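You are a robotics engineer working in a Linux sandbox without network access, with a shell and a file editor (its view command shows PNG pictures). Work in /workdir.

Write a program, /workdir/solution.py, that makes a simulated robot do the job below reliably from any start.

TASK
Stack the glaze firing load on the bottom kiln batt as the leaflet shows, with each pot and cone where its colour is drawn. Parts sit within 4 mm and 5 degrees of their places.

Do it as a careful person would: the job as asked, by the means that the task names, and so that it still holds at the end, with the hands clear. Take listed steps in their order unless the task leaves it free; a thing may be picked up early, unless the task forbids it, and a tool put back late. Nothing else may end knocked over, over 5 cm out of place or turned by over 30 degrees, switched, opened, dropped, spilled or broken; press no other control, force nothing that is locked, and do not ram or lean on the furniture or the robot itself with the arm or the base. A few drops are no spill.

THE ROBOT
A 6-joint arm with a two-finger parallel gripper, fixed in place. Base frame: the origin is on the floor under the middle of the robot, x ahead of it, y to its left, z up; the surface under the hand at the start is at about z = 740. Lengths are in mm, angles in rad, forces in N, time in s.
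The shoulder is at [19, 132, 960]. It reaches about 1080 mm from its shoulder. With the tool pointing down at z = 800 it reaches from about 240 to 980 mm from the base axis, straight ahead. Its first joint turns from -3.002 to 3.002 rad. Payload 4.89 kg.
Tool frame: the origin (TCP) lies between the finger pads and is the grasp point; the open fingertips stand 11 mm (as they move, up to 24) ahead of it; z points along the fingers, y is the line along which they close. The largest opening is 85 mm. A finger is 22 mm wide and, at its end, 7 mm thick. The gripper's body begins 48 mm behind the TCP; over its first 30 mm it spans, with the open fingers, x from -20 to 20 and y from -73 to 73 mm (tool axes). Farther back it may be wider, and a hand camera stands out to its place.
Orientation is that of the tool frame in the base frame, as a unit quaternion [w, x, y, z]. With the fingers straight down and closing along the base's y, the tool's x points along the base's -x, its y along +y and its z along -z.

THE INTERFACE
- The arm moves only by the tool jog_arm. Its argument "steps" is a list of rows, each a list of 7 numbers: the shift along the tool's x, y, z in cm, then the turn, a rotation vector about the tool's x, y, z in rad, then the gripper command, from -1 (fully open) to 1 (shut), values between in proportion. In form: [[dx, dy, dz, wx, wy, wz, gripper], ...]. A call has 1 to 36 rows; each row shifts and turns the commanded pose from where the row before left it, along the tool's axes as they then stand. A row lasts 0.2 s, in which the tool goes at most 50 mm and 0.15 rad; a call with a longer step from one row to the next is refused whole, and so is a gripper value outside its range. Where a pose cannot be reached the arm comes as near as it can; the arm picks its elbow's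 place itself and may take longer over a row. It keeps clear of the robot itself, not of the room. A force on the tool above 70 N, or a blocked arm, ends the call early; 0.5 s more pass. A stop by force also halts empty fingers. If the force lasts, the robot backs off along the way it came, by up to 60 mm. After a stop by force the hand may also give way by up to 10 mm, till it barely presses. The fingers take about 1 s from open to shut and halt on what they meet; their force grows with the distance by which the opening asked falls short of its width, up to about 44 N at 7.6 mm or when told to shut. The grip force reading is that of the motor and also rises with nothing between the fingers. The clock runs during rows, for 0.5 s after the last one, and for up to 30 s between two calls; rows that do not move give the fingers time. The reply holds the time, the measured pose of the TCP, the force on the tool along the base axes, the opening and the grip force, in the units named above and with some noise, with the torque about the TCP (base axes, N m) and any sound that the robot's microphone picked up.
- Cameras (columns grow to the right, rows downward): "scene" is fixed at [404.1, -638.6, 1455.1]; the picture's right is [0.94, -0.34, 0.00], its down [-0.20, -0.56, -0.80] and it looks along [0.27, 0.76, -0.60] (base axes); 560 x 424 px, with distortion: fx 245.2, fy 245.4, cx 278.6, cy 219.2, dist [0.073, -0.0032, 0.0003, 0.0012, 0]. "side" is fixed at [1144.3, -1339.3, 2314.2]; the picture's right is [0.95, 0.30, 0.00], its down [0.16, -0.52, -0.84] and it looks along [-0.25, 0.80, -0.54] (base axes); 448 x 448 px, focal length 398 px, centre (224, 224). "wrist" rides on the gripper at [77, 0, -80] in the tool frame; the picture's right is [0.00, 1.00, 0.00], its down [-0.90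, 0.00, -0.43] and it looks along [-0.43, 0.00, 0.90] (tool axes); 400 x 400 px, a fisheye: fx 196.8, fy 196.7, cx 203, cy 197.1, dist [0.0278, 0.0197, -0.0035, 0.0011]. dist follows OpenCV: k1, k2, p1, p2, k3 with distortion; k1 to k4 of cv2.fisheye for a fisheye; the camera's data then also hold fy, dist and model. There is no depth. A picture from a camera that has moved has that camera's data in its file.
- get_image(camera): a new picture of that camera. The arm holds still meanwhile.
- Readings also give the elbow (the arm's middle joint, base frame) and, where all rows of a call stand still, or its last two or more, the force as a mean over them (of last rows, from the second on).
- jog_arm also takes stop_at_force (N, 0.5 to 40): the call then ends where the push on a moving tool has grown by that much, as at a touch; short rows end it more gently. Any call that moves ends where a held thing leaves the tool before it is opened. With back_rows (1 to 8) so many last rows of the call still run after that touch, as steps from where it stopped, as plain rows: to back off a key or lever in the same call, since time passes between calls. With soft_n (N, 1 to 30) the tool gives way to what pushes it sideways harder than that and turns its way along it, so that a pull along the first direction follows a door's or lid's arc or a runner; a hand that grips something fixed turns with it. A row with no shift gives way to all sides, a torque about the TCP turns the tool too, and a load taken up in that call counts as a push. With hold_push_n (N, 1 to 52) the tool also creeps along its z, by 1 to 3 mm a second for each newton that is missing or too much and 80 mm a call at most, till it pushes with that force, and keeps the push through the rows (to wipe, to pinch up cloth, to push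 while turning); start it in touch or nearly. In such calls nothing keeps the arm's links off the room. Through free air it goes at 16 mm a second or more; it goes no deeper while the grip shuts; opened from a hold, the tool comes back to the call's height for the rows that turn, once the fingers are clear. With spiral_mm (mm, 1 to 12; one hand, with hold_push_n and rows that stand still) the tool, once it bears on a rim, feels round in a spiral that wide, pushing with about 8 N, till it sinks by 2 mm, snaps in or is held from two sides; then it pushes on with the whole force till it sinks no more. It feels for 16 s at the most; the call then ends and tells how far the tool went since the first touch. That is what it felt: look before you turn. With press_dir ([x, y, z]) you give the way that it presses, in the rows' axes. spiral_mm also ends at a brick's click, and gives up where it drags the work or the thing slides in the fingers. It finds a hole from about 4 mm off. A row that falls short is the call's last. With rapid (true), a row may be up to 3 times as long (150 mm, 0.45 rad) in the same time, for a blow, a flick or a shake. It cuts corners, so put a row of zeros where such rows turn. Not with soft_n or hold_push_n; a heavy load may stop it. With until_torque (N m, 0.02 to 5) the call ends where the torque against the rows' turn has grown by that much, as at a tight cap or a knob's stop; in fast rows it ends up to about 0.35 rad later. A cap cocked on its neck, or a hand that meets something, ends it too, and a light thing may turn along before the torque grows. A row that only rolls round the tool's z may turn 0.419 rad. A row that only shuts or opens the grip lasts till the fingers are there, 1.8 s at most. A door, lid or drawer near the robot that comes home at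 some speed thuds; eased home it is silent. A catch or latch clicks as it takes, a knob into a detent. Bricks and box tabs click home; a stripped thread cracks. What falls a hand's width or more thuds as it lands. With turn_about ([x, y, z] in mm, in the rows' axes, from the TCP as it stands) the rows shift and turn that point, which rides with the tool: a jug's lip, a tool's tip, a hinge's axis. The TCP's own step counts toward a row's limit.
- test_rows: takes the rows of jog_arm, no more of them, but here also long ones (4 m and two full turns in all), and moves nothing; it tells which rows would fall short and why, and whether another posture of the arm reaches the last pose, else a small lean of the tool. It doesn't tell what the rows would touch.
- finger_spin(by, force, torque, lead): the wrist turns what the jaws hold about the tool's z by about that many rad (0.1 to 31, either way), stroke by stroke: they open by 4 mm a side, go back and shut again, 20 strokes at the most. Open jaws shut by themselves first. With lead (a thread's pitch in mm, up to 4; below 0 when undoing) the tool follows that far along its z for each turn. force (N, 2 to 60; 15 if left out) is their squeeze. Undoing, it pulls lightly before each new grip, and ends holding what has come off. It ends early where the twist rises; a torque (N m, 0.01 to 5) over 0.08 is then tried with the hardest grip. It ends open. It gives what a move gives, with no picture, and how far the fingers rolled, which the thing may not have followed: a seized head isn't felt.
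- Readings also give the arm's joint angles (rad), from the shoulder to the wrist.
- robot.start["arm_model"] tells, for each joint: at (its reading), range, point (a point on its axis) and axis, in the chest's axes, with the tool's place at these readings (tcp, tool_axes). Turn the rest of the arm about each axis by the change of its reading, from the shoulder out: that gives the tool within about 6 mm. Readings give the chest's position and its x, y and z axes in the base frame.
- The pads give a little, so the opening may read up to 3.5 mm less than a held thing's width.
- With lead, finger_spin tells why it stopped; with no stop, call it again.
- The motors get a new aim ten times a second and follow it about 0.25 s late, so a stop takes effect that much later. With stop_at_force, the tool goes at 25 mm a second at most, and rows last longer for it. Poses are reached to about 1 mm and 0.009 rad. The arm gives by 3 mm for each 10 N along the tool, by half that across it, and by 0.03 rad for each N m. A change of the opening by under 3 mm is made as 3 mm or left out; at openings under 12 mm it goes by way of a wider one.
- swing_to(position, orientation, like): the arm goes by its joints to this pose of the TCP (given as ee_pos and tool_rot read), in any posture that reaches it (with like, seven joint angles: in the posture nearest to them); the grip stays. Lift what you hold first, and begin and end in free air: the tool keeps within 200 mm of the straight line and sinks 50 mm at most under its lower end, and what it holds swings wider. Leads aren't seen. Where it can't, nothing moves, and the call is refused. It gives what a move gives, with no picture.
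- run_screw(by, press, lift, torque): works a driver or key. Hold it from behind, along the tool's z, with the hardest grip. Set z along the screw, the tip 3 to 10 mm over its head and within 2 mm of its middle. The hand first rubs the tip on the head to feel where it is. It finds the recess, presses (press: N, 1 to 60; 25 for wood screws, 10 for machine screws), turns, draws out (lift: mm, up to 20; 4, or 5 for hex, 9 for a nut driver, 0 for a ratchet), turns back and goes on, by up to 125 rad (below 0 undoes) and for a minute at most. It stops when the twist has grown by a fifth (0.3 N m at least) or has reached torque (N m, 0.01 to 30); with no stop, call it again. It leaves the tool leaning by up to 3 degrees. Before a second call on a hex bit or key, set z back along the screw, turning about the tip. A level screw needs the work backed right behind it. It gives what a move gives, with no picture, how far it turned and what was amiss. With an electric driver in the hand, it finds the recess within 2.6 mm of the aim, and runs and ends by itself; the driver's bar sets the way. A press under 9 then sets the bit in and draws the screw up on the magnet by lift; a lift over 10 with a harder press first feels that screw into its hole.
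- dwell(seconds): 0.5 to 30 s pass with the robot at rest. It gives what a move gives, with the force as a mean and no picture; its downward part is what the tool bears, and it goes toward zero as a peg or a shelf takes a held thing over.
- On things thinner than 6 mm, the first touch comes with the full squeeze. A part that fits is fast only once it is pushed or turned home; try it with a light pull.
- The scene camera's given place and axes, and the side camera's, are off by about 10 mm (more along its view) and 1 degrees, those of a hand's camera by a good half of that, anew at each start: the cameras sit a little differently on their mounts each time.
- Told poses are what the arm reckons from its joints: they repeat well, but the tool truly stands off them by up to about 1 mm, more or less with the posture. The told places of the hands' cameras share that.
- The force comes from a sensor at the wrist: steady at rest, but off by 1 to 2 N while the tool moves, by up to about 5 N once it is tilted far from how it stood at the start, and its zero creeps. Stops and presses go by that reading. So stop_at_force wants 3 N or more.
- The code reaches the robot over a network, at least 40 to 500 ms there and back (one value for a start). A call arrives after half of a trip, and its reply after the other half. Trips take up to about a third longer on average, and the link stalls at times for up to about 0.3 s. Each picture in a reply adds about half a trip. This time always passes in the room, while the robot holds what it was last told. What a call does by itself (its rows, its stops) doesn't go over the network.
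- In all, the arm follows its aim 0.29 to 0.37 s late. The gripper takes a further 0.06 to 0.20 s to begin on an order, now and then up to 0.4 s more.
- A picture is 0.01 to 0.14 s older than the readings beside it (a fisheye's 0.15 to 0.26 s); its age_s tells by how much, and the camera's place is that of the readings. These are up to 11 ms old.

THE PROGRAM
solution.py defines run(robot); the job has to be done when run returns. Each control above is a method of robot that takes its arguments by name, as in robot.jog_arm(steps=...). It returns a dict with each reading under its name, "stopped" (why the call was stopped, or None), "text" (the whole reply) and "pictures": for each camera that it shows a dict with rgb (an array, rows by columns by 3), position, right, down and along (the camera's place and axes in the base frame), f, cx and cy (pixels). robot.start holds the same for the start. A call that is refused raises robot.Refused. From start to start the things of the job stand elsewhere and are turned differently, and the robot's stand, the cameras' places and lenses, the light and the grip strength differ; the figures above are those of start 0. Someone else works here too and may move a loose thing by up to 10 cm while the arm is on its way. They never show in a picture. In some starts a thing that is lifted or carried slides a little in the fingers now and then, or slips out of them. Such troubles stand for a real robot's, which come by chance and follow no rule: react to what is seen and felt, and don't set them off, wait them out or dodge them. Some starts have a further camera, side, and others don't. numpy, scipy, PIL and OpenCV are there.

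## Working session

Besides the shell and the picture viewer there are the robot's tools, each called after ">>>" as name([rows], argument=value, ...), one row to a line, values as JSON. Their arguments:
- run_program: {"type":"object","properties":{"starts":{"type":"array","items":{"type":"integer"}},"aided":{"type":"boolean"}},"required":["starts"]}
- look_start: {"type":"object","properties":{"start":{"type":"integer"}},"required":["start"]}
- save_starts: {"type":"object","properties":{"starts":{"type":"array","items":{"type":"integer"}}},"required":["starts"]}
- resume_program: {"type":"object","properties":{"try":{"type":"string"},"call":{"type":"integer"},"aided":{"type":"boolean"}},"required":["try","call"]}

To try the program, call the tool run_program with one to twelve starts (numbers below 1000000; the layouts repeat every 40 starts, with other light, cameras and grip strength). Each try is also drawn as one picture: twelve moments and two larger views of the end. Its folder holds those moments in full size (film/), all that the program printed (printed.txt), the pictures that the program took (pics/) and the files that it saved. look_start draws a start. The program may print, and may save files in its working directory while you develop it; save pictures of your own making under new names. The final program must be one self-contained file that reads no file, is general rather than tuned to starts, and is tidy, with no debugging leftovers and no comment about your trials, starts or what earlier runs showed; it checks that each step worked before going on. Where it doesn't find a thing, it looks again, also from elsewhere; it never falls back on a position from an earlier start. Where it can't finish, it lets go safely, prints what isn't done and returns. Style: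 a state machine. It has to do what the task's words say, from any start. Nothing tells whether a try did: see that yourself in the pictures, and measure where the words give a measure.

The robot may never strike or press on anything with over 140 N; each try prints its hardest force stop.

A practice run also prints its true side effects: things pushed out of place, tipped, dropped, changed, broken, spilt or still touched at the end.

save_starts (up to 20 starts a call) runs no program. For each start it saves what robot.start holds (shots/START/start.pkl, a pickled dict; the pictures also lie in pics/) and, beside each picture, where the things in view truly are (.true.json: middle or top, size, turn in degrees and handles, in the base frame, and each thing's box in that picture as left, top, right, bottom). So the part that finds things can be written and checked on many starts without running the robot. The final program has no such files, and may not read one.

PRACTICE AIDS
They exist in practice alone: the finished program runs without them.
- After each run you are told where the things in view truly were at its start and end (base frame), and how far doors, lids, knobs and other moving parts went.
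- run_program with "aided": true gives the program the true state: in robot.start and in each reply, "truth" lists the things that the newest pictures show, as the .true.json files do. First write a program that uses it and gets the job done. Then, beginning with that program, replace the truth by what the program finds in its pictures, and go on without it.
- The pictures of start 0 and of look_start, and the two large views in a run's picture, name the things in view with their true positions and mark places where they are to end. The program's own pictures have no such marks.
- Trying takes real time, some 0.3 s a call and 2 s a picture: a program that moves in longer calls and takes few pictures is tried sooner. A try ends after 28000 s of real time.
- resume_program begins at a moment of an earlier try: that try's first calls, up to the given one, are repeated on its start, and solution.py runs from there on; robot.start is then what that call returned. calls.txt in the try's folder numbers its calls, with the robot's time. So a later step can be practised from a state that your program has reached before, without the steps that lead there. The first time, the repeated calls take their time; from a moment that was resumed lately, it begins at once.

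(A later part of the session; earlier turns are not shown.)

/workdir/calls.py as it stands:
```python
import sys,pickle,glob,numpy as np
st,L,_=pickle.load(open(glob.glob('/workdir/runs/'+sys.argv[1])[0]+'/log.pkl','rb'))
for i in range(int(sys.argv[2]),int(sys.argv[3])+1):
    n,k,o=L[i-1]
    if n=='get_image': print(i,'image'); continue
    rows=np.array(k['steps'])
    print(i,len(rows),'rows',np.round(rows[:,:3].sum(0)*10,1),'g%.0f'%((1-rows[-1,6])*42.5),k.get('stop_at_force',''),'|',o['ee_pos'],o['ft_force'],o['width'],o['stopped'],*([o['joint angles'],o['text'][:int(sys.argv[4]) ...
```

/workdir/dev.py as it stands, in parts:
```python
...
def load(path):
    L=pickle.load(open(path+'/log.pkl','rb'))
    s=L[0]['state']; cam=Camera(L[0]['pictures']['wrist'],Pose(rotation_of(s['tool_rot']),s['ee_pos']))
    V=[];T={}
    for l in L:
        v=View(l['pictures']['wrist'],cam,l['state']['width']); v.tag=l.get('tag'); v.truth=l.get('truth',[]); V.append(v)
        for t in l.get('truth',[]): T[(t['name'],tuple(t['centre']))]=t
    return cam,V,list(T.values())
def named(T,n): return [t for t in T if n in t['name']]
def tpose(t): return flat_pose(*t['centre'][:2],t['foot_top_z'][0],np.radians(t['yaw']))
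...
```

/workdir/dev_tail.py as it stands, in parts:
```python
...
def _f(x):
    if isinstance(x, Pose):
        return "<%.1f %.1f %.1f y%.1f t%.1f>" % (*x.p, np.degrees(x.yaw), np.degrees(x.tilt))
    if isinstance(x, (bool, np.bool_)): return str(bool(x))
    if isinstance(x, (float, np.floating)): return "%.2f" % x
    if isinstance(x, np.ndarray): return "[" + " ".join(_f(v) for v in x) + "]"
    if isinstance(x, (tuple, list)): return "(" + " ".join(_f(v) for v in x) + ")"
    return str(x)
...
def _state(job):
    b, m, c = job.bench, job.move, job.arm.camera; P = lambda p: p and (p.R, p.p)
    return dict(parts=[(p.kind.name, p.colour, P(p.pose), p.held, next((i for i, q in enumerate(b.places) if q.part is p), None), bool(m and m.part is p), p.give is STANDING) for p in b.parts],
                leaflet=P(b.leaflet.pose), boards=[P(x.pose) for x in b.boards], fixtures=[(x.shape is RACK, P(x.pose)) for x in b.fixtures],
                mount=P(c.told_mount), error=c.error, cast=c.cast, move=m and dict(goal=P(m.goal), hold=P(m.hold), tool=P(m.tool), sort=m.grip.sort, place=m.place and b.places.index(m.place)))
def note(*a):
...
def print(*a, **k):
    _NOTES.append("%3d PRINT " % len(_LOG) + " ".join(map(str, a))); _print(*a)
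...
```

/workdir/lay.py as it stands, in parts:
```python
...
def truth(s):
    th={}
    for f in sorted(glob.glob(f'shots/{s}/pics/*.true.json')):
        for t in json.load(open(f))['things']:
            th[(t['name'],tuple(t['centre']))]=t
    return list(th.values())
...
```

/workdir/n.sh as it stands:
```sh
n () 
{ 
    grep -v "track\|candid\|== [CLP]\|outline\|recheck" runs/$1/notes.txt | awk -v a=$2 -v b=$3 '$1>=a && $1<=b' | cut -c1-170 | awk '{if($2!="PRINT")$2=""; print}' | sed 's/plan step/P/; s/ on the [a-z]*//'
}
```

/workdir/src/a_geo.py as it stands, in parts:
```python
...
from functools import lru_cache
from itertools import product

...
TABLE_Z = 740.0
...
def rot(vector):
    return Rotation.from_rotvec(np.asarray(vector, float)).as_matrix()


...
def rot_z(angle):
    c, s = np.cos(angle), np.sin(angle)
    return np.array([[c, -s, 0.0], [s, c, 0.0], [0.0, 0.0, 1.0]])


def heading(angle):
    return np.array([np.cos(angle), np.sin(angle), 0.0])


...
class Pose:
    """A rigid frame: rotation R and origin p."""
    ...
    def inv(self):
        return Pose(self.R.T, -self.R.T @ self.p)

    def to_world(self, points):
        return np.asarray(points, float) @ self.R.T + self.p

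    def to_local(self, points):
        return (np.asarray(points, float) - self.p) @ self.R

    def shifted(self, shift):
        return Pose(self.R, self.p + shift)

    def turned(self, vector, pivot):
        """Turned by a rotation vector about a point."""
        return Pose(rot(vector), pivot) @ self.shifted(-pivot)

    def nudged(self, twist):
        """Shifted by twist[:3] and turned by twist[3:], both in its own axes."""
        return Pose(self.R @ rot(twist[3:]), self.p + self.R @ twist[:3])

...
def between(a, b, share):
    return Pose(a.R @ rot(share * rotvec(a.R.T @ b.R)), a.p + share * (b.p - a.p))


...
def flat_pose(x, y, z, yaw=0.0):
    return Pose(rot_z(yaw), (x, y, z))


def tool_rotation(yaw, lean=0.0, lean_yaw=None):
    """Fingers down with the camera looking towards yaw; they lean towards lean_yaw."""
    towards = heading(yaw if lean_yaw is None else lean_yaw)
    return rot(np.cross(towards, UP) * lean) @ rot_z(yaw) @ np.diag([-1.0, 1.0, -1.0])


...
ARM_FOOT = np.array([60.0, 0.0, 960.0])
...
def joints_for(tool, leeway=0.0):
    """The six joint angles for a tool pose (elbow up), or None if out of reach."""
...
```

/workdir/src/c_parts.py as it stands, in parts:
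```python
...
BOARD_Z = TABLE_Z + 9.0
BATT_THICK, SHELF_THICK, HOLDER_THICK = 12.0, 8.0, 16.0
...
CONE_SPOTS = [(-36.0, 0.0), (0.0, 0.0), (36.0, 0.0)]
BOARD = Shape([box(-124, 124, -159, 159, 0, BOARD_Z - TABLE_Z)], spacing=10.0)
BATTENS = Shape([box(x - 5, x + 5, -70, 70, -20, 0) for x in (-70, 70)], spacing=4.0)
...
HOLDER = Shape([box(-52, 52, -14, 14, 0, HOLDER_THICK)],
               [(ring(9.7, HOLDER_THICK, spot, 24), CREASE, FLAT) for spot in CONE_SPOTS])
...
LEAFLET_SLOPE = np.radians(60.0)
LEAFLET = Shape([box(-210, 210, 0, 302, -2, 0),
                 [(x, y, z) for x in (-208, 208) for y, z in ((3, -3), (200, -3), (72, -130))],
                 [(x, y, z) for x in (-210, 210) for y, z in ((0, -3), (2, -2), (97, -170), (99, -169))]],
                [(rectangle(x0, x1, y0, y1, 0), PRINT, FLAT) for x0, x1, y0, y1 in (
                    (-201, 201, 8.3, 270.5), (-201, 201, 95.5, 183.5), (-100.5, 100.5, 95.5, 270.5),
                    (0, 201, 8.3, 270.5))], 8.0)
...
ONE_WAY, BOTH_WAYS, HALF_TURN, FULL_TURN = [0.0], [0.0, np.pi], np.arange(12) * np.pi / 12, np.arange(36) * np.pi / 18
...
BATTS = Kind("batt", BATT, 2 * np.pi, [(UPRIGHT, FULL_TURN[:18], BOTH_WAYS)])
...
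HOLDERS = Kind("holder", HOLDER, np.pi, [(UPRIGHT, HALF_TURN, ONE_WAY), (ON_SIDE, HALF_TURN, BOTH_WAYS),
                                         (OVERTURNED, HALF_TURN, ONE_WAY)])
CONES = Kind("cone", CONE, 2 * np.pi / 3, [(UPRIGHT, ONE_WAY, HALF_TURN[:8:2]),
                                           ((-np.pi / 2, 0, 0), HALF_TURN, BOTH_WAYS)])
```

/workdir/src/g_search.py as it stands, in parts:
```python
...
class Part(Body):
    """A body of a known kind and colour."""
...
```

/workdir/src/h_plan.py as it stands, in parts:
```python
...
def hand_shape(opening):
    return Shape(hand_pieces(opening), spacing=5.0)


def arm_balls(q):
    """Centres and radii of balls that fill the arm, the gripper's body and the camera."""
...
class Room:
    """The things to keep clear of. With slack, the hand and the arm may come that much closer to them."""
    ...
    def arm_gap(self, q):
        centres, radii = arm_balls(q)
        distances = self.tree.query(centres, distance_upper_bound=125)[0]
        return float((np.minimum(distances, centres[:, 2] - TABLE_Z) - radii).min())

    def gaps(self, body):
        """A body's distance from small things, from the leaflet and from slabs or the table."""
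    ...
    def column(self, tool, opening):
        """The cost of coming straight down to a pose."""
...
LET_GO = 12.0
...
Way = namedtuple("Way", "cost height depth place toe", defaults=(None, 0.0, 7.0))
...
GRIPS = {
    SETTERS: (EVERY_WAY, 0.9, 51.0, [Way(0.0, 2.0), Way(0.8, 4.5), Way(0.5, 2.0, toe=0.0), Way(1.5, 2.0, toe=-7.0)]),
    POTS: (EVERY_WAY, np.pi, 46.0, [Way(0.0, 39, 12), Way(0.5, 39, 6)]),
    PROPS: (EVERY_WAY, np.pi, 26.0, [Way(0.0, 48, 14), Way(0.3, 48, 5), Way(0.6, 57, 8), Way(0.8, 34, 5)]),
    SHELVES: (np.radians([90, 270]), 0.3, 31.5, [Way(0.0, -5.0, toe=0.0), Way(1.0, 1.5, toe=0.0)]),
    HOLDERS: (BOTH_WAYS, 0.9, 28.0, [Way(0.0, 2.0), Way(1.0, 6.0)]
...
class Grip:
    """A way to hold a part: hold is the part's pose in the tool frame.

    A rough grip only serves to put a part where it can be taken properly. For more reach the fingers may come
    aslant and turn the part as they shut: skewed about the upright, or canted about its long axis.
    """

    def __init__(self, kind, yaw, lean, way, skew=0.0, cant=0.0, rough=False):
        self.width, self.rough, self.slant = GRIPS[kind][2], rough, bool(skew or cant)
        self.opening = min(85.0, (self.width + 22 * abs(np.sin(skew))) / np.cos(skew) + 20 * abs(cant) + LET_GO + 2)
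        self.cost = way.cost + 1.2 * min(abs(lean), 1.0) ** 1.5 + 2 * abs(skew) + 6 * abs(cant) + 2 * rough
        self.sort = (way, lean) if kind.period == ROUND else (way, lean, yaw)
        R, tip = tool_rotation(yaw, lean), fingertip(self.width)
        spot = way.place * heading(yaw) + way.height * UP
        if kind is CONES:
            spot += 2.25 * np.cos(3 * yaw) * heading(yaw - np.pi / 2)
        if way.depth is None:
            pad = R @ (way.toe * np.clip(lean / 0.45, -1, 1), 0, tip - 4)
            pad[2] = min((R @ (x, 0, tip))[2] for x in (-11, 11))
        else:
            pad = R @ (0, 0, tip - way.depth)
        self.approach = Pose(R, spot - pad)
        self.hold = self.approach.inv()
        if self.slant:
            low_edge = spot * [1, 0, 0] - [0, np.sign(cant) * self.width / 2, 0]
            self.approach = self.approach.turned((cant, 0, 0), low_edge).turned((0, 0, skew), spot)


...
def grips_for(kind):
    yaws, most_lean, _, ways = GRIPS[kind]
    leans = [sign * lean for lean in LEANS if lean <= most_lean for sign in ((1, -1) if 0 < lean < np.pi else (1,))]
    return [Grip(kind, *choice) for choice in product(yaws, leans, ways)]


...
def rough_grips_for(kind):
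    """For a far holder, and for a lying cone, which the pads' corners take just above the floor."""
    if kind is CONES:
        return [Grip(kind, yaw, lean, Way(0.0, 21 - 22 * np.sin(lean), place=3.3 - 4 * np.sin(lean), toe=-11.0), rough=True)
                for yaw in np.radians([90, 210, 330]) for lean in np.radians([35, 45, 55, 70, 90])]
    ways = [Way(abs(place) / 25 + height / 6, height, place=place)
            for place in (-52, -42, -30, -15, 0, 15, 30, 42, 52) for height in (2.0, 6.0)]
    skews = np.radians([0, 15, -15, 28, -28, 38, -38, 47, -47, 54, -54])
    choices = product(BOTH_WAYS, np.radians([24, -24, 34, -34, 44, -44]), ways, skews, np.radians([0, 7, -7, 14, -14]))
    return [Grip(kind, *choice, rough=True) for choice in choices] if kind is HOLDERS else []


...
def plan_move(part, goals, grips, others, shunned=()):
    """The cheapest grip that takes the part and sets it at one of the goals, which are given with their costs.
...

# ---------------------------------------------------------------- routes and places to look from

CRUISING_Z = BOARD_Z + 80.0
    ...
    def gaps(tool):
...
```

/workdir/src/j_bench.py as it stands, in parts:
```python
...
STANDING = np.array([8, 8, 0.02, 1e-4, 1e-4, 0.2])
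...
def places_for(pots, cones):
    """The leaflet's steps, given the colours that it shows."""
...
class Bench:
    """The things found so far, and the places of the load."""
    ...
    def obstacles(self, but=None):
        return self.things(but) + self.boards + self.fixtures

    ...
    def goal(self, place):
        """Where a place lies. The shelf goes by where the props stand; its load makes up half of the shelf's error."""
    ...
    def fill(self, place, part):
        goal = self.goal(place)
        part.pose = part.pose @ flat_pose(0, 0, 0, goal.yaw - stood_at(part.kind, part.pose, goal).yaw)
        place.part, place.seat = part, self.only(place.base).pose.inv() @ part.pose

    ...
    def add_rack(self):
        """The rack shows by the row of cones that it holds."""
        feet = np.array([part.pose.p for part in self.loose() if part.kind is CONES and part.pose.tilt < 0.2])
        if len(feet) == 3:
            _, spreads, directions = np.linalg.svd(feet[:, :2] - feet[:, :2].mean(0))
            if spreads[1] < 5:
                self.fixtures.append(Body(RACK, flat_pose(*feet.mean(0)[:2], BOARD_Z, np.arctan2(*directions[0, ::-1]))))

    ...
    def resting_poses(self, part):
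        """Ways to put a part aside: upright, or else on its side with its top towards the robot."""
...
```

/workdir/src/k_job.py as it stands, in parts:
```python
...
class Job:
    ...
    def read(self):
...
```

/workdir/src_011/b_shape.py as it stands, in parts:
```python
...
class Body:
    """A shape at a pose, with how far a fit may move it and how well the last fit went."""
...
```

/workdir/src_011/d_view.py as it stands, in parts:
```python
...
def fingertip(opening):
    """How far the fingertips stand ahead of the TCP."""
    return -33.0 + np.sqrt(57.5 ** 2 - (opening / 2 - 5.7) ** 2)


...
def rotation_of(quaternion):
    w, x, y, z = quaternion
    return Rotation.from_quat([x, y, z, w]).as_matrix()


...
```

```bash
cd /workdir && export OMP_NUM_THREADS=1 OPENBLAS_NUM_THREADS=1 && cat ed.py && sed -i 's/sort=m.grip.sort, /sort=str(m.grip.sort), /' dev_tail.py && python - <<'E'
from ed import *
import re
p='src/h_plan.py'; s=open(p).read()
s=s.replace('''    A rough grip only serves to put a part where it can be taken properly. For more reach the fingers may come
    aslant and turn the part as they shut: skewed about the upright, or canted about its long axis.
''','''    A rough grip only serves to put a part where it can be taken properly. For more reach the fingers may come
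    askew and turn the part about the upright as they shut.
''')
s=s.replace('''way, skew=0.0, cant=0.0, rough=False):
        self.width, self.rough, self.slant = GRIPS[kind][2], rough, bool(skew or cant)
        self.opening = min(85.0, (self.width + 22 * abs(np.sin(skew))) / np.cos(skew) + 20 * abs(cant) + LET_GO + 2)
        self.cost = way.cost + 1.2 * min(abs(lean), 1.0) ** 1.5 + 2 * abs(skew) + 6 * abs(cant) + 2 * rough
''','''way, skew=0.0, rough=False):
        self.width, self.rough, self.slant = GRIPS[kind][2], rough, bool(skew)
        self.opening = (self.width + 22 * abs(np.sin(skew))) / np.cos(skew) + LET_GO + 2
        self.cost = way.cost + 1.2 * min(abs(lean), 1.0) ** 1.5 + 2 * abs(skew) + 2 * rough
''')
s=s.replace('''        self.approach = Pose(R, spot - pad)
        self.hold = self.approach.inv()
        if self.slant:
            low_edge = spot * [1, 0, 0] - [0, np.sign(cant) * self.width / 2, 0]
            self.approach = self.approach.turned((cant, 0, 0), low_edge).turned((0, 0, skew), spot)
''','''        self.hold, self.approach = Pose(R, spot - pad).inv(), Pose(R, spot - pad).turned((0, 0, skew), spot)
''')
s=s.replace('''    ways = [Way(abs(place) / 25 + height / 6, height, place=place)
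            for place in (-52, -42, -30, -15, 0, 15, 30, 42, 52) for height in (2.0, 6.0)]
    skews = np.radians([0, 15, -15, 28, -28, 38, -38, 47, -47, 54, -54])
    choices = product(BOTH_WAYS, np.radians([24, -24, 34, -34, 44, -44]), ways, skews, np.radians([0, 7, -7, 14, -14]))
''','''    ways = [Way(abs(place) / 25, 2.0, place=place) for place in (-42, -30, -15, 0, 15, 30, 42)]
    skews = np.radians([0, 15, -15, 28, -28, 38, -38, 47, -47])
    choices = product(BOTH_WAYS, np.radians([24, -24, 34, -34, 44, -44]), ways, skews)
''')
s=s.replace('''# ---------------------------------------------------------------- routes and places to look from
''','''def trailed(pose, x, shift):
    """Where a holder gets to when it is drawn by the point x on its axis: it trails like a cart."""
    for _ in range(10):
        hook, axle = pose.to_world((x, 0, 0)) + shift / 10, pose.to_world((-0.7 * x, 0, 0))
        pose = flat_pose(*hook, np.arctan2(*(np.sign(x) * (hook - axle))[1::-1])) @ flat_pose(-x, 0, 0)
    return pose


def plan_drag(part, others):
    """How to draw a holder nearer with the shut fingertips in an end hole: (cost, tool at the hole, shift)."""
    room, best = Room(others), (np.inf, None, None)
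    for x, _ in CONE_SPOTS[::2]:
        hole = part.pose.to_world((x, 0, HOLDER_THICK - 5))
        out = np.arctan2(*(hole - ARM_FOOT)[1::-1])
        shifts = [-length * heading(out) for length in (10, 15, 20, 25, 30, 40)]
        for shift in takewhile(lambda one: room.gaps(Body(HOLDER, trailed(part.pose, x, one)))[0] > 14, shifts):
            for turn, lean, back in product(np.radians([-30, -15, 0, 15, 30]), np.radians([25, 35, 45, 55]), BOTH_WAYS):
                R = tool_rotation(out + turn + back, lean, out + turn)
                tool = Pose(R, hole - min((R @ (side, 0, fingertip(0)) for side in (-11, 11)), key=lambda edge: edge[2]))
                cost = abs(turn) + abs(lean - 0.6) + 4 - np.linalg.norm(shift) / 10
                if cost < best[0]:
                    best = min(best, (cost + room.column(tool, 0) + room.column(tool.shifted(shift), 0), tool, shift), key=cost_of)
    return best


# ---------------------------------------------------------------- routes and places to look from
''')
open(p,'w').write(s)
E
head -30 src/a_geo.py
cat > t_far.py <<'E'
from dev import *
from lay import truth
import re
def leaflet_of(s):
    for f in sorted(glob.glob('runs/*_start*/notes.txt'),reverse=True):
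        if int(f.split('start')[1].split('/')[0])%40==s:
            m=[l for l in open(f) if ' plates ' in l]
            if m:
                x=re.findall(r'<([-\d.]+) ([-\d.]+) [-\d.]+ y([-\d.]+)',m[-1])
                if len(x)>2: return tuple(map(float,x[2])),True
    T=truth(s); sh=named(T,'shelf')[0]['centre']; b=named(T,'batt')[0]['centre']
    return (sh[0]-152,sh[1]-270,88),False
def step7(s):
    T=truth(s); lp,known=leaflet_of(s)
    L=Body(LEAFLET,Pose(rot_z(np.radians(lp[2]))@rot([LEAFLET_SLOPE,0,0]),[lp[0],lp[1],743.5]))
    batt=Part(BATTS,'white',tpose(named(T,'batt')[0]),STANDING); shp=tpose(named(T,'shelf')[0])
    B=Bench([batt],L); B.places=places_for(['blue','yellow','teal','pink','green'],['red','white','grey'])
    for pl in B.places:
        if pl.step<7:
            p=Part(pl.kind,pl.colour,B.goal(pl),STANDING); B.parts.append(p); B.fill(pl,p)
    h=named(T,'holder')[0]; H=Part(HOLDERS,'terracotta',flat_pose(*h['centre'][:2],BOARD_Z,np.radians(h['yaw'])),STANDING); B.parts.append(H)
    c=[t for t in named(T,'firing cone')]; P=[flat_pose(*t['centre'][:2],BOARD_Z,np.radians(t['yaw']))@flat_pose(0,2.25,0) for t in c]
    if len(P)==2: P.append(between(P[0],P[1],.5))
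    for p,col in zip(P,['red','white','grey']): B.parts.append(Part(CONES,col,p,STANDING))
    B.add_rack(); B.fixtures.append(Body(BATTENS,shp))
    B.boards=[Body(BOARD,Pose(shp.R,[*shp.p[:2],TABLE_Z])@flat_pose(0,-85,0)),Body(BOARD,flat_pose(*B.area.to_world((-290,-220,0))[:2],TABLE_Z,shp.yaw))]
    return B,H,known
def aside(B,H):
    others=B.obstacles(H); goals=[(0.0,p) for p in B.resting_poses(H)[:4]]
    c,g,t,_=plan_move(H,goals,grips_for(HOLDERS)+rough_grips_for(HOLDERS),others)
    return c,g and (g.sort[0].place,round(np.degrees(g.sort[1])),round(g.opening))
if __name__=='__main__':
  for s in map(int,sys.argv[1:]):
    t0=time.time(); B,H,known=step7(s); o=[s,known]
    for k in range(3):
        c=plan_move(H,[(0.0,B.goal(B.places[-4]))],grips_for(HOLDERS),B.obstacles(H))[0]; o+=['direct',round(c,1)]
        if c<np.inf: break
        c,g=aside(B,H); o+=['aside',round(c,1),g]
        d,tool,shift=plan_drag(H,B.obstacles(H)); o+=['drag',round(d,1),tool and (round(180-np.degrees(tool.tilt)),round(np.linalg.norm(shift)))]
        if c<np.inf or tool is None: break
        x=np.sign(H.pose.to_local(tool.to_world((0,0,24)))[0])*36; H.pose=trailed(H.pose,x,shift)
    print(*o,round(time.time()-t0),'s',flush=True)
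E
sed -i 's/^from itertools import product/from itertools import product, takewhile/' src/a_geo.py; grep -n itertools src/a_geo.py
(python t_far.py 26 36 21 3 9 15 18 5 29 22 > /tmp/a.txt 2>&1 & python t_far.py 8 11 23 25 38 2 10 35 24 37 19 12 28 > /tmp/b.txt 2>&1; wait); cat /tmp/a.txt /tmp/b.txt
```

```text
def sub(f,a,b):
    f='/workdir/src/'+f.removesuffix('.py')+'.py' if '/' not in f else f
    s=open(f).read(); assert s.count(a)>=1,(f,a); open(f,'w').write(s.replace(a,b))
def between(f,a,b,new):
    f='/workdir/src/'+f.removesuffix('.py')+'.py' if '/' not in f else f
    s=open(f).read(); i=s.index(a); j=s.index(b,i+1) if b else len(s); open(f,'w').write(s[:i]+new+s[j:])
import copy
from collections import namedtuple
from enum import Enum
from functools import lru_cache
from itertools import product

import cv2
import numpy as np
from scipy import ndimage
from scipy.spatial import ConvexHull, cKDTree
from scipy.spatial.transform import Rotation

# ---------------------------------------------------------------- geometry

UP, LEVEL_PART = np.array([0.0, 0.0, 1.0]), np.array([1.0, 1.0, 0.0])
TABLE_Z = 740.0


def unit(v):
    v = np.asarray(v, float)
    return v / (np.linalg.norm(v, axis=-1, keepdims=True) + 1e-12)


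def rot(vector):
    return Rotation.from_rotvec(np.asarray(vector, float)).as_matrix()


def rotvec(R):
    return Rotation.from_matrix(R).as_rotvec()

5:from itertools import product, takewhile
26 True direct inf aside inf None drag 1.6 (35, 40) direct 4.7 4 s
36 True direct inf aside inf None drag 1.3 (35, 40) direct inf aside 4.7 (0, 34, 49) drag 0.6 (25, 40) 10 s
21 True direct inf aside inf None drag inf None 3 s
3 True direct inf aside 5.3 (0, 34, 67) drag 0.5 (25, 40) 6 s
9 True direct inf aside 7.2 (30, -34, 79) drag 1.0 (35, 40) 4 s
15 True direct inf aside 6.5 (30, -34, 79) drag 1.0 (35, 40) 5 s
18 True direct inf aside inf None drag 7.2 (45, 20) direct inf aside 7.0 (30, -34, 79) drag 2.9 (35, 30) 6 s
5 True direct 4.3 0 s
29 True direct 3.9 0 s
22 True direct 1.8 1 s
8 False direct 5.2 0 s
11 False direct inf aside 8.4 (30, 34, 79) drag 0.5 (35, 40) 4 s
23 False direct 3.4 0 s
25 False direct inf aside 6.9 (30, -34, 79) drag 1.0 (35, 40) 4 s
38 False direct inf aside 6.3 (30, -24, 49) drag 2.6 (25, 30) 4 s
2 True direct inf aside 5.4 (0, 24, 79) drag 0.3 (35, 40) 3 s
10 False direct 4.2 0 s
35 False direct inf aside 5.3 (0, -24, 79) drag 0.8 (25, 40) 4 s
24 False direct inf aside 4.7 (0, -34, 49) drag 0.5 (35, 40) 3 s
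37 False direct 3.3 0 s
19 False direct 4.7 0 s
12 False direct 2.9 1 s
28 False direct 2.5 1 s
```

```bash
cd /workdir && export OMP_NUM_THREADS=1 OPENBLAS_NUM_THREADS=1 && cat > t.py <<'E'
from t_far import *
for s in (21,18,26):
    B,H,_=step7(s); room=Room(B.obstacles(H)); print(s,_f(B.leaflet.pose) if 0 else '')
    for x,y,z in ((-36,0,11),(36,0,11),(0,0,11),(-50,20,8),(50,20,8),(-50,-20,8),(50,-20,8)):
        hole=H.pose.to_world((x,y,z)); out=np.arctan2(*(hole-ARM_FOOT)[1::-1]); R_=[]
        for turn,lean,back in product(np.radians(np.arange(-75,76,15)),np.radians([20,30,40,50,60,70]),BOTH_WAYS):
            R=tool_rotation(out+turn+back,lean,out+turn)
            tool=Pose(R,hole-min((R@(side,0,fingertip(0)) for side in(-11,11)),key=lambda e:e[2])); q=joints_for(tool)
            if q is not None:
                g=room.gaps(Body(hand_shape(0),tool)); R_.append((round(min(room.arm_gap(q),min(g)),1),round(room.arm_gap(q),1),F(g,0),round(np.degrees(turn)),round(np.degrees(lean)),round(back),F(q,2)))
        print((x,y),round(np.linalg.norm((hole-ARM_FOOT)[:2])),*sorted(R_)[::-1][:2],sep='\n   ')
E
python t.py
```

```text
21 
(-36, 0)
   1025
   (-18.9, -18.9, [25.0, 40.0, 11.0], 0, 40, 0, [0.4, 1.34, 0.63, 2.66, 1.47, -0.12])
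   (-19.0, -19.0, [7.0, 40.0, 11.0], 0, 50, 0, [0.4, 1.34, 0.76, 2.96, 1.45, -0.1])
(36, 0)
   1005
   (-3.5, -3.5, [36.0, 40.0, 11.0], 15, 40, 3, [0.28, 1.28, 0.75, 2.67, 1.28, 2.77])
   (-5.5, -5.5, [28.0, 40.0, 11.0], 0, 40, 0, [0.33, 1.27, 0.77, 2.74, 1.47, -0.12])
(0, 0)
   1015
   (-10.9, -10.9, [26.0, 40.0, 11.0], -15, 40, 0, [0.42, 1.32, 0.66, 2.68, 1.67, 0.12])
   (-12.0, -12.0, [7.0, 40.0, 11.0], -15, 50, 0, [0.42, 1.33, 0.77, 2.97, 1.69, 0.1])
(-50, 20)
   1049
   (-49.3, -49.3, [16.0, 40.0, 8.0], 0, 50, 0, [0.41, 1.42, 0.58, 2.87, 1.45, -0.1])
   (-59.6, -59.6, [38.0, 40.0, 8.0], 0, 40, 0, [0.41, 1.45, 0.4, 2.54, 1.47, -0.12])
(50, 20)
   1022
   (-22.8, -22.8, [40.0, 40.0, 8.0], 0, 40, 0, [0.32, 1.33, 0.66, 2.68, 1.47, -0.12])
   (-23.6, -23.6, [25.0, 40.0, 8.0], 0, 50, 0, [0.31, 1.33, 0.78, 2.98, 1.45, -0.11])
(-50, -20)
   1011
   (-1.3, -1.3, [9.0, 40.0, 8.0], 0, 40, 0, [0.42, 1.29, 0.73, 2.72, 1.47, -0.12])
   (-4.9, -4.9, [13.0, 40.0, 8.0], -15, 40, 0, [0.47, 1.31, 0.69, 2.69, 1.67, 0.12])
(50, -20)
   983
   (np.float64(8.0), 19.5, [19.0, 40.0, 8.0], 15, 40, 3, [0.27, 1.21, 0.89, 2.75, 1.27, 2.77])
   (np.float64(8.0), 11.1, [11.0, 40.0, 8.0], -30, 40, 3, [0.42, 1.27, 0.77, 2.69, 1.86, -2.78])
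18 
(-36, 0)
   1000
   (5.9, 5.9, [18.0, 40.0, 11.0], 15, 40, 3, [1.01, 1.26, 0.79, 2.69, 1.27, 2.77])
   (3.4, 3.4, [11.0, 40.0, 11.0], 0, 40, 0, [1.06, 1.25, 0.81, 2.76, 1.47, -0.12])
(36, 0)
   1044
   (-50.9, -50.9, [29.0, 40.0, 13.0], 0, 50, 0, [1.0, 1.4, 0.63, 2.89, 1.45, -0.1])
   (-56.2, -56.2, [40.0, 40.0, 12.0], 15, 50, 3, [0.95, 1.41, 0.59, 2.81, 1.21, 2.82])
(0, 0)
   1021
   (-23.7, -23.7, [29.0, 40.0, 11.0], 15, 40, 3, [0.99, 1.33, 0.64, 2.61, 1.28, 2.77])
   (-23.7, -23.7, [29.0, 40.0, 11.0], 15, 40, 0, [0.99, 1.33, 0.64, 2.61, 1.28, -0.37])
(-50, 20)
   1008
   (-2.2, -2.2, [5.0, 40.0, 8.0], 0, 40, 0, [1.08, 1.28, 0.76, 2.73, 1.47, -0.12])
   (-5.0, -5.0, [10.0, 40.0, 8.0], 15, 40, 3, [1.03, 1.29, 0.73, 2.66, 1.28, 2.77])
(50, 20)
   1068
   (-60.0, -60.0, [31.0, 40.0, 12.0], 15, 70, 3, [0.93, 1.66, 0.31, 3.15, 1.1, 2.96])
   (-60.0, -60.0, [31.0, 40.0, 12.0], 15, 70, 0, [0.93, 1.66, 0.31, 3.15, 1.1, -0.18])
(-50, -20)
   975
   (np.float64(8.0), 21.1, [9.0, 40.0, 8.0], 15, 30, 3, [1.02, 1.22, 0.77, 2.47, 1.35, 2.74])
   (np.float64(8.0), 18.5, [11.0, 40.0, 8.0], 0, 30, 0, [1.06, 1.21, 0.79, 2.52, 1.49, -0.14])
(50, -20)
   1037
   (-43.8, -43.8, [32.0, 40.0, 13.0], 0, 50, 0, [0.98, 1.38, 0.67, 2.92, 1.45, -0.1])
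   (-48.9, -48.9, [40.0, 40.0, 13.0], 0, 40, 0, [0.99, 1.39, 0.52, 2.61, 1.47, -0.12])
26 
(-36, 0)
   990
   (np.float64(11.0), 13.0, [13.0, 40.0, 11.0], 15, 40, 3, [0.19, 1.23, 0.85, 2.72, 1.27, 2.77])
   (np.float64(8.8), 12.3, [9.0, 40.0, 11.0], -15, 40, 0, [0.29, 1.25, 0.83, 2.77, 1.67, 0.12])
(36, 0)
   1002
   (6.7, 6.7, [12.0, 40.0, 11.0], 0, 40, 0, [0.32, 1.26, 0.8, 2.75, 1.47, -0.12])
   (3.8, 3.8, [21.0, 40.0, 11.0], -15, 40, 0, [0.37, 1.28, 0.75, 2.73, 1.67, 0.12])
(0, 0)
   995
   (8.9, 8.9, [10.0, 40.0, 11.0], 15, 40, 3, [0.23, 1.24, 0.82, 2.7, 1.27, 2.77])
   (np.float64(6.7), 6.7, [7.0, 40.0, 11.0], -15, 40, 0, [0.33, 1.26, 0.8, 2.75, 1.67, 0.12])
(-50, 20)
   969
   (np.float64(8.0), 25.6, [17.0, 40.0, 8.0], 15, 30, 3, [0.2, 1.2, 0.81, 2.49, 1.35, 2.74])
   (np.float64(8.0), 21.5, [18.0, 40.0, 8.0], -15, 30, 0, [0.27, 1.21, 0.8, 2.53, 1.64, 0.12])
(50, 20)
   985
   (np.float64(8.0), 17.8, [25.0, 40.0, 8.0], 0, 30, 0, [0.34, 1.25, 0.72, 2.49, 1.49, -0.14])
   (np.float64(8.0), 14.2, [10.0, 40.0, 8.0], -15, 40, 0, [0.38, 1.24, 0.86, 2.79, 1.67, 0.12])
(-50, -20)
   1008
   (-10.7, -10.7, [27.0, 40.0, 8.0], 15, 40, 3, [0.18, 1.29, 0.73, 2.66, 1.28, 2.77])
   (-10.7, -10.7, [27.0, 40.0, 8.0], 15, 40, 0, [0.18, 1.29, 0.73, 2.66, 1.28, -0.37])
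(50, -20)
   1024
   (-19.0, -19.0, [28.0, 40.0, 8.0], 0, 40, 0, [0.33, 1.34, 0.64, 2.67, 1.47, -0.12])
   (-20.0, -20.0, [11.0, 40.0, 8.0], 0, 50, 0, [0.32, 1.34, 0.76, 2.97, 1.45, -0.11])
```

```bash
cd /workdir; grep -h "PRINT" runs/01[012]*/notes.txt | cut -c5- | sed 's/[0-9]\+/N/g' | sort | uniq -c | sort -rn | head -30
```

```text
     46 PRINT choose: there is no grip for step N: terracotta holder at [N.N, -N.N] on the shelf
     13 PRINT pick: the fingers met something on the way to the holder
     10 PRINT The load is stacked.
      9 PRINT pick: the fingers shut to N mm on the holder
      9 PRINT Not done: step N: white cone at [N.N, N.N] on the holder
      9 PRINT Not done: step N: grey cone at [N.N, N.N] on the holder
      8 PRINT pick: the fingers shut to N mm on the cone
      8 PRINT Not done: step N: red cone at [-N.N, N.N] on the holder
      7 PRINT choose: there is no grip for step N: red cone at [-N.N, N.N] on the holder
      6 PRINT Not done: step N: terracotta holder at [N.N, -N.N] on the shelf
      3 PRINT recover: the arm fell short of a pose
      2 PRINT place: the cone doesn't go home
      2 PRINT carry: the holder can't be set down in this grip
      1 PRINT pick: the hand didn't get down to the holder
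      1 PRINT pick: the fingers shut to N mm on the setter
      1 PRINT pick: the fingers shut to N mm on the pot
      1 PRINT pick: stopped in row N: the held thing left the tool; the commanded pose is now the measured one
      1 PRINT choose: there is no grip for step N: white cone at [N.N, N.N] on the holder
      1 PRINT carry: the setter can't be set down in this grip
```

```bash
cd /workdir && export OMP_NUM_THREADS=1 OPENBLAS_NUM_THREADS=1 && cat > t_gap.py <<'E'
from t_far import *
for r in sys.argv[1:]:
    r=r.rstrip('/'); 
    if not os.path.exists(r+'/log.pkl'): continue
    m=[l for l in open(r+'/notes.txt') if ' plates ' in l]; x=re.findall(r'<([-\d.]+) ([-\d.]+) [-\d.]+ y([-\d.]+)',m[-1]); lp=tuple(map(float,x[2]))
    L=Body(LEAFLET,Pose(rot_z(np.radians(lp[2]))@rot([LEAFLET_SLOPE,0,0]),[lp[0],lp[1],743.5])); room=Room([L])
    st,Lg,_=pickle.load(open(r+'/log.pkl','rb')); out=[]
    for i,(n,k,o) in enumerate(Lg):
        if n=='jog_arm':
            q=np.delete(o['joint angles'],2); c,rad=arm_balls(q); d=room.tree.query(c)[0]; j=np.argmin(d-rad); out.append((round(d[j]-rad[j],1),i+1,int(j),round(d[j],1),q[1],(o['stopped'] or '')[:50]))
    print(r,*sorted(out)[:4],sep='\n   ')
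E
python t_gap.py runs/011_start{21,26,18,9} runs/012_start{21,26,36,9,15} runs/010_start{21,29} runs/009_start{3,5,6}
```

```text
runs/011_start21
   (np.float64(31.7), 40, 56, np.float64(79.7), np.float64(0.625), '')
   (np.float64(33.0), 77, 13, np.float64(106.0), np.float64(1.054), '')
   (np.float64(33.0), 78, 13, np.float64(106.0), np.float64(1.054), '')
   (np.float64(33.7), 63, 13, np.float64(106.7), np.float64(1.07), '')
runs/011_start26
   (np.float64(11.9), 78, 20, np.float64(88.9), np.float64(1.225), '')
   (np.float64(11.9), 79, 20, np.float64(88.9), np.float64(1.225), '')
   (np.float64(22.7), 80, 20, np.float64(99.7), np.float64(1.196), '')
   (np.float64(31.1), 64, 36, np.float64(93.3), np.float64(1.133), '')
runs/011_start18
   (np.float64(7.0), 249, 33, np.float64(72.7), np.float64(1.26), '')
   (np.float64(7.2), 258, 33, np.float64(72.9), np.float64(1.26), '')
   (np.float64(7.6), 250, 33, np.float64(73.3), np.float64(1.258), '')
   (np.float64(7.6), 257, 33, np.float64(73.3), np.float64(1.258), 'stopped in row 18: the force on the tool changed b')
runs/011_start9
   (np.float64(-0.5), 282, 21, np.float64(77.5), np.float64(1.267), '')
   (np.float64(7.4), 262, 21, np.float64(85.4), np.float64(1.248), '')
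   (np.float64(7.4), 263, 21, np.float64(85.4), np.float64(1.248), '')
   (np.float64(7.4), 270, 21, np.float64(85.4), np.float64(1.248), 'stopped in row 18: the force on the tool changed b')
runs/012_start21
   (np.float64(4.7), 225, 22, np.float64(83.7), np.float64(1.257), '')
   (np.float64(5.5), 226, 22, np.float64(84.5), np.float64(1.255), '')
   (np.float64(5.5), 227, 22, np.float64(84.5), np.float64(1.255), '')
   (np.float64(29.3), 238, 20, np.float64(106.3), np.float64(1.173), '')
runs/012_start26
   (np.float64(6.5), 243, 22, np.float64(85.5), np.float64(1.253), '')
   (np.float64(6.7), 257, 21, np.float64(84.7), np.float64(1.246), '')
   (np.float64(6.7), 259, 21, np.float64(84.7), np.float64(1.246), '')
   (np.float64(7.5), 258, 21, np.float64(85.5), np.float64(1.244), '')
runs/012_start36
   (np.float64(11.5), 254, 34, np.float64(76.0), np.float64(1.239), '')
   (np.float64(12.0), 227, 34, np.float64(76.4), np.float64(1.239), '')
   (np.float64(14.0), 241, 34, np.float64(78.5), np.float64(1.23), '')
   (np.float64(15.1), 229, 34, np.float64(79.6), np.float64(1.23), '')
runs/012_start9
   (np.float64(15.7), 239, 23, np.float64(95.7), np.float64(1.248), '')
   (np.float64(16.5), 240, 23, np.float64(96.5), np.float64(1.246), '')
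   (np.float64(16.7), 75, 13, np.float64(89.7), np.float64(1.108), '')
   (np.float64(17.0), 76, 13, np.float64(90.0), np.float64(1.107), '')
runs/012_start15
   (np.float64(8.2), 77, 20, np.float64(85.2), np.float64(1.227), '')
   (np.float64(8.2), 78, 20, np.float64(85.2), np.float64(1.227), '')
   (np.float64(11.9), 64, 19, np.float64(87.9), np.float64(1.215), '')
   (np.float64(11.9), 65, 19, np.float64(87.9), np.float64(1.215), '')
runs/010_start21
   (np.float64(-10.6), 236, 21, np.float64(67.4), np.float64(1.288), '')
   (np.float64(-10.6), 237, 21, np.float64(67.4), np.float64(1.288), '')
   (np.float64(-10.6), 238, 21, np.float64(67.4), np.float64(1.288), '')
   (np.float64(-9.3), 250, 21, np.float64(68.7), np.float64(1.281), '')
runs/010_start29
   (np.float64(3.2), 63, 18, np.float64(78.2), np.float64(1.22), '')
   (np.float64(3.2), 64, 18, np.float64(78.2), np.float64(1.22), '')
   (np.float64(3.6), 244, 23, np.float64(83.6), np.float64(1.274), '')
   (np.float64(3.6), 245, 23, np.float64(83.6), np.float64(1.274), '')
runs/009_start3
   (np.float64(20.9), 73, 18, np.float64(95.9), np.float64(1.168), '')
   (np.float64(21.6), 72, 18, np.float64(96.6), np.float64(1.166), '')
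   (np.float64(22.5), 236, 18, np.float64(97.5), np.float64(1.164), '')
   (np.float64(25.1), 20, 56, np.float64(73.1), np.float64(0.391), '')
runs/009_start5
   (np.float64(30.2), 105, 17, np.float64(104.2), np.float64(1.127), '')
   (np.float64(30.2), 106, 17, np.float64(104.2), np.float64(1.127), '')
   (np.float64(35.8), 49, 14, np.float64(108.8), np.float64(1.091), '')
   (np.float64(35.8), 50, 14, np.float64(108.8), np.float64(1.091), '')
runs/009_start6
   (np.float64(18.1), 78, 14, np.float64(91.1), np.float64(1.126), '')
   (np.float64(18.1), 79, 14, np.float64(91.1), np.float64(1.126), '')
   (np.float64(19.7), 64, 13, np.float64(92.7), np.float64(1.114), '')
   (np.float64(19.7), 65, 13, np.float64(92.7), np.float64(1.114), '')
```

```bash
cd /workdir && export OMP_NUM_THREADS=1 OPENBLAS_NUM_THREADS=1 && cat > t.py <<'E'
from t_far import *
for r,a,b in (('010_start21',230,256),('011_start9',258,286),('012_start21',222,229)):
    r='runs/'+r
    m=[l for l in open(r+'/notes.txt') if ' plates ' in l]; x=re.findall(r'<([-\d.]+) ([-\d.]+) [-\d.]+ y([-\d.]+)',m[-1]); lp=tuple(map(float,x[2]))
    L=Body(LEAFLET,Pose(rot_z(np.radians(lp[2]))@rot([LEAFLET_SLOPE,0,0]),[lp[0],lp[1],743.5])); room=Room([L])
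    st,Lg,_=pickle.load(open(r+'/log.pkl','rb')); prev=None; print(r)
    for i,(n,k,o) in enumerate(Lg):
        if n=='jog_arm':
            if a<=i+1<=b:
                T=Pose(rotation_of(prev['tool_rot']),prev['ee_pos'])
                for row in k['steps']: T=T.nudged(np.array([*np.array(row[:3])*10,*row[3:6]]))
                q=np.delete(o['joint angles'],2); c,rad=arm_balls(q); d,ix=room.tree.query(c); j=np.argmin(d-rad)
                if d[j]-rad[j]<15: print(i+1,'gap',round(d[j]-rad[j],1),'ball',j,'d',round(d[j],1),'at leaflet',F(L.pose.to_local(room.tree.data[ix[j]]),0),'err',F(np.array(o['ee_pos'])-T.p),F(o['ft_force']),F(q,3),(o['stopped'] or '')[:60])
            prev=o
E
python t.py
```

```text
runs/010_start21
236 gap -10.6 ball 21 d 67.4 at leaflet [36.0, 302.0, 0.0] err [1.1, -0.1, 8.1] [0.4, -0.9, -0.8] [0.251, 1.288, 0.63, 2.367, 1.208, -0.644] 
237 gap -10.6 ball 21 d 67.4 at leaflet [36.0, 302.0, 0.0] err [-0.3, -0.1, 0.0] [-0.8, -0.9, 0.3] [0.251, 1.288, 0.63, 2.363, 1.208, -0.642] 
238 gap -10.6 ball 21 d 67.4 at leaflet [36.0, 302.0, 0.0] err [0.8, -0.4, 0.2] [0.2, -0.3, -1.0] [0.251, 1.288, 0.632, 2.368, 1.21, -0.642] 
250 gap -9.3 ball 21 d 68.7 at leaflet [28.0, 302.0, -0.0] err [0.4, 0.5, 6.9] [-0.1, -0.7, -1.1] [0.225, 1.281, 0.73, 2.557, 1.105, -0.642] 
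251 gap -8.6 ball 21 d 69.4 at leaflet [28.0, 302.0, -0.0] err [-0.7, 0.2, -0.2] [-0.4, -1.1, -0.4] [0.223, 1.279, 0.731, 2.555, 1.1, -0.642] 
252 gap -8.6 ball 21 d 69.4 at leaflet [28.0, 302.0, -0.0] err [0.9, -0.3, 0.5] [0.5, -1.2, -1.3] [0.223, 1.279, 0.731, 2.559, 1.101, -0.642] 
runs/011_start9
262 gap 7.4 ball 21 d 85.4 at leaflet [69.0, 302.0, 0.0] err [-0.3, -0.0, 0.4] [-0.3, 1.1, 0.5] [0.251, 1.248, 0.712, 2.339, 1.148, -0.798] 
263 gap 7.4 ball 21 d 85.4 at leaflet [69.0, 302.0, 0.0] err [-0.1, -0.3, 1.2] [0.2, 1.3, 3.0] [0.251, 1.248, 0.712, 2.339, 1.145, -0.798] 
270 gap 7.4 ball 21 d 85.4 at leaflet [69.0, 302.0, 0.0] err [0.1, 0.2, 4.8] [0.0, 0.9, 1.2] [0.251, 1.248, 0.709, 2.335, 1.148, -0.81] stopped in row 18: the force on the tool changed by as much 
271 gap 7.4 ball 21 d 85.4 at leaflet [69.0, 302.0, 0.0] err [0.0, 0.0, 0.1] [-0.1, 0.8, 1.0] [0.251, 1.248, 0.709, 2.334, 1.148, -0.81] 
282 gap -0.5 ball 21 d 77.5 at leaflet [69.0, 302.0, 0.0] err [0.4, -0.0, 3.3] [0.2, 0.7, 0.6] [0.246, 1.267, 0.66, 2.278, 1.124, -0.874] 
runs/012_start21
225 gap 4.7 ball 22 d 83.7 at leaflet [52.0, 302.0, 0.0] err [-0.4, -0.7, 0.1] [1.6, 0.5, 0.3] [0.295, 1.257, 0.764, 2.63, 1.368, 2.433] 
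226 gap 5.5 ball 22 d 84.5 at leaflet [52.0, 302.0, 0.0] err [-0.2, 0.1, 0.0] [1.5, -0.6, -0.7] [0.295, 1.255, 0.766, 2.63, 1.368, 2.435] 
227 gap 5.5 ball 22 d 84.5 at leaflet [52.0, 302.0, 0.0] err [0.0, 0.0, 0.0] [1.3, -0.4, -0.8] [0.295, 1.255, 0.766, 2.63, 1.368, 2.435] 
```

```bash
cd /workdir && python calls.py 011_start9 279 285 0 | cut -c1-260; source n.sh; n 011_start9 278 286; python calls.py 010_start21 234 239 0 | cut -c1-260; python - <<'E'
import pickle
for r,c in (('011_start9',282),('010_start21',236),('010_start21',250)):
    st,L,_=pickle.load(open('runs/'+r+'/log.pkl','rb')); t=L[c-1][2]['text']; print(r,c,[l for l in t.split('\n') if not l.startswith(('chest','joint','ee_','tool_','width','finger','clock'))], L[c-1][1]['steps'][-3:])
E
```

```text
279 16 rows [-36.  -45.1  40.6] g85  | [914.3, 462.2, 847.4] [0.3, 1.0, 0.3] 85.3 None [0.248, 1.19, 0.0, 0.634, 2.166, 1.122, -0.876] 
280 image
281 4 rows [ 5.6 -0.5  8.7] g42  | [914.5, 461.5, 836.7] [-0.7, 0.9, 0.6] 42.1 None [0.246, 1.199, 0.0, 0.646, 2.19, 1.121, -0.885] 
282 13 rows [31.2  0.  50.8] g42 6.0 | [915.1, 461.9, 780.4] [0.2, 0.7, 0.6] 42.1 None [0.246, 1.267, 0.0, 0.66, 2.278, 1.124, -0.874] 
283 5 rows [-35.5  -0.3 -56.4] g42  | [915.5, 461.7, 844.4] [-0.2, 0.8, -0.6] 42.1 None [0.248, 1.194, 0.0, 0.639, 2.182, 1.124, -0.874] 
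284 9 rows [ -3.1  30.8 -46.3] g85  | [878.6, 461.2, 888.4] [-0.1, 1.4, -0.1] 85.3 None [0.332, 1.063, 0.0, 0.717, 2.096, 1.424, -0.429] 
285 image
278  found red cone <819.3 502.0 749.0 y94.6 t0.0> 0.63 True
278  found white cone <829.2 382.4 749.0 y-25.4 t0.0> 0.53 True
278  found grey cone <824.3 442.4 749.0 y93.3 t0.0> 0.41 True
278  found terracotta holder <935.9 518.4 749.0 y69.0 t0.0> 0.75 True
278  P 7: terracotta holder at [0.0, -48.0] <935.9 518.4 749.0 y69.0 t0.0> 5.64 ((2 0.56 0.00) 0.00) [0.25 1.27 0.66 2.27 1.12 -0.88]
280  locate [0.42 -0.02 0.00] 0.79 0.80 179 (0.99 0.98 0.79)
282 PRINT pick: the hand didn't get down to the holder
282  == RECOVER
283  == SEEK
234 image
235 4 rows [ 5.8 -0.1  8.1] g80  | [938.6, 451.6, 836.8] [0.4, -1.2, -0.6] 80.8 None [0.253, 1.22, 0.0, 0.627, 2.286, 1.218, -0.639] 
236 13 rows [31.2  0.4 50.9] g80 6.0 | [939.6, 452.1, 785.2] [0.4, -0.9, -0.8] 80.8 None [0.251, 1.288, 0.0, 0.63, 2.367, 1.208, -0.644] 
237 2 rows [0. 0. 0.] g21  | [939.3, 452.0, 785.2] [-0.8, -0.9, 0.3] 21.2 None [0.251, 1.288, 0.0, 0.63, 2.363, 1.208, -0.642] 
238 2 rows [0. 0. 0.] g80  | [940.1, 451.6, 785.4] [0.2, -0.3, -1.0] 80.8 None [0.251, 1.288, 0.0, 0.632, 2.368, 1.21, -0.642] 
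239 5 rows [-33.2  -0.3 -52. ] g80  | [939.0, 453.0, 839.8] [-0.2, -0.9, -0.7] 80.8 None [0.251, 1.222, 0.0, 0.616, 2.276, 1.208, -0.641] 
011_start9 282 ['ft_force: [0.2, 0.7, 0.6]', 'torque: [-0.16, 0.05, 0.0]', 'elbow: [451.9, 106.0, 1087.0]', 'the upper arm leant on something, up to 20 N'] [[0.2523433658366342, 1.4557371264421778e-06, 0.4038318899376647, 0.0, 0.0, 0.0, 0.0117647058823529], [0.2523433658366402, 1.4557371264422125e-06, 0.4038318899376744, 0.0, 0.0, 0.0, 0.0117647058823529], [0.18925752437747714, 1.091802844831642e-06, 0.302873917453251, 0.0, 0.0, 0.0, 0.0117647058823529]]
010_start21 236 ['ft_force: [0.4, -0.9, -0.8]', 'torque: [0.14, 0.04, 0.09]', 'elbow: [454.2, 108.1, 1078.8]', 'the upper arm leant on something, up to 60 N', 'hardest press of base, trunk or arm so far: 60 N'] [[0.25234408409188985, 1.3988181886299324e-06, 0.40383144111915736, 0.0, 0.0, 0.0, -0.8889133817047359], [0.25234408409189585, 1.398818188629966e-06, 0.40383144111916697, 0.0, 0.0, 0.0, -0.8889133817047359], [0.18925806306891887, 1.0491136414724577e-06, 0.30287358083937044, 0.0, 0.0, 0.0, -0.8889133817047359]]
010_start21 250 ['ft_force: [-0.1, -0.7, -1.1]', 'torque: [0.15, -0.02, 0.05]', 'elbow: [455.1, 97.9, 1082.0]', 'the upper arm leant on something, up to 53 N', 'hardest press of base, trunk or arm so far: 64 N'] [[0.30608936129067055, 1.619695557829512e-06, 0.36478304855976057, 0.0, 0.0, 0.0, -0.8889133817047359], [0.3060893612906779, 1.6196955578295506e-06, 0.3647830485597693, 0.0, 0.0, 0.0, -0.8889133817047359], [0.22956702096800474, 1.2147716683721436e-06, 0.2735872864198226, 0.0, 0.0, 0.0, -0.8889133817047359]]
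```

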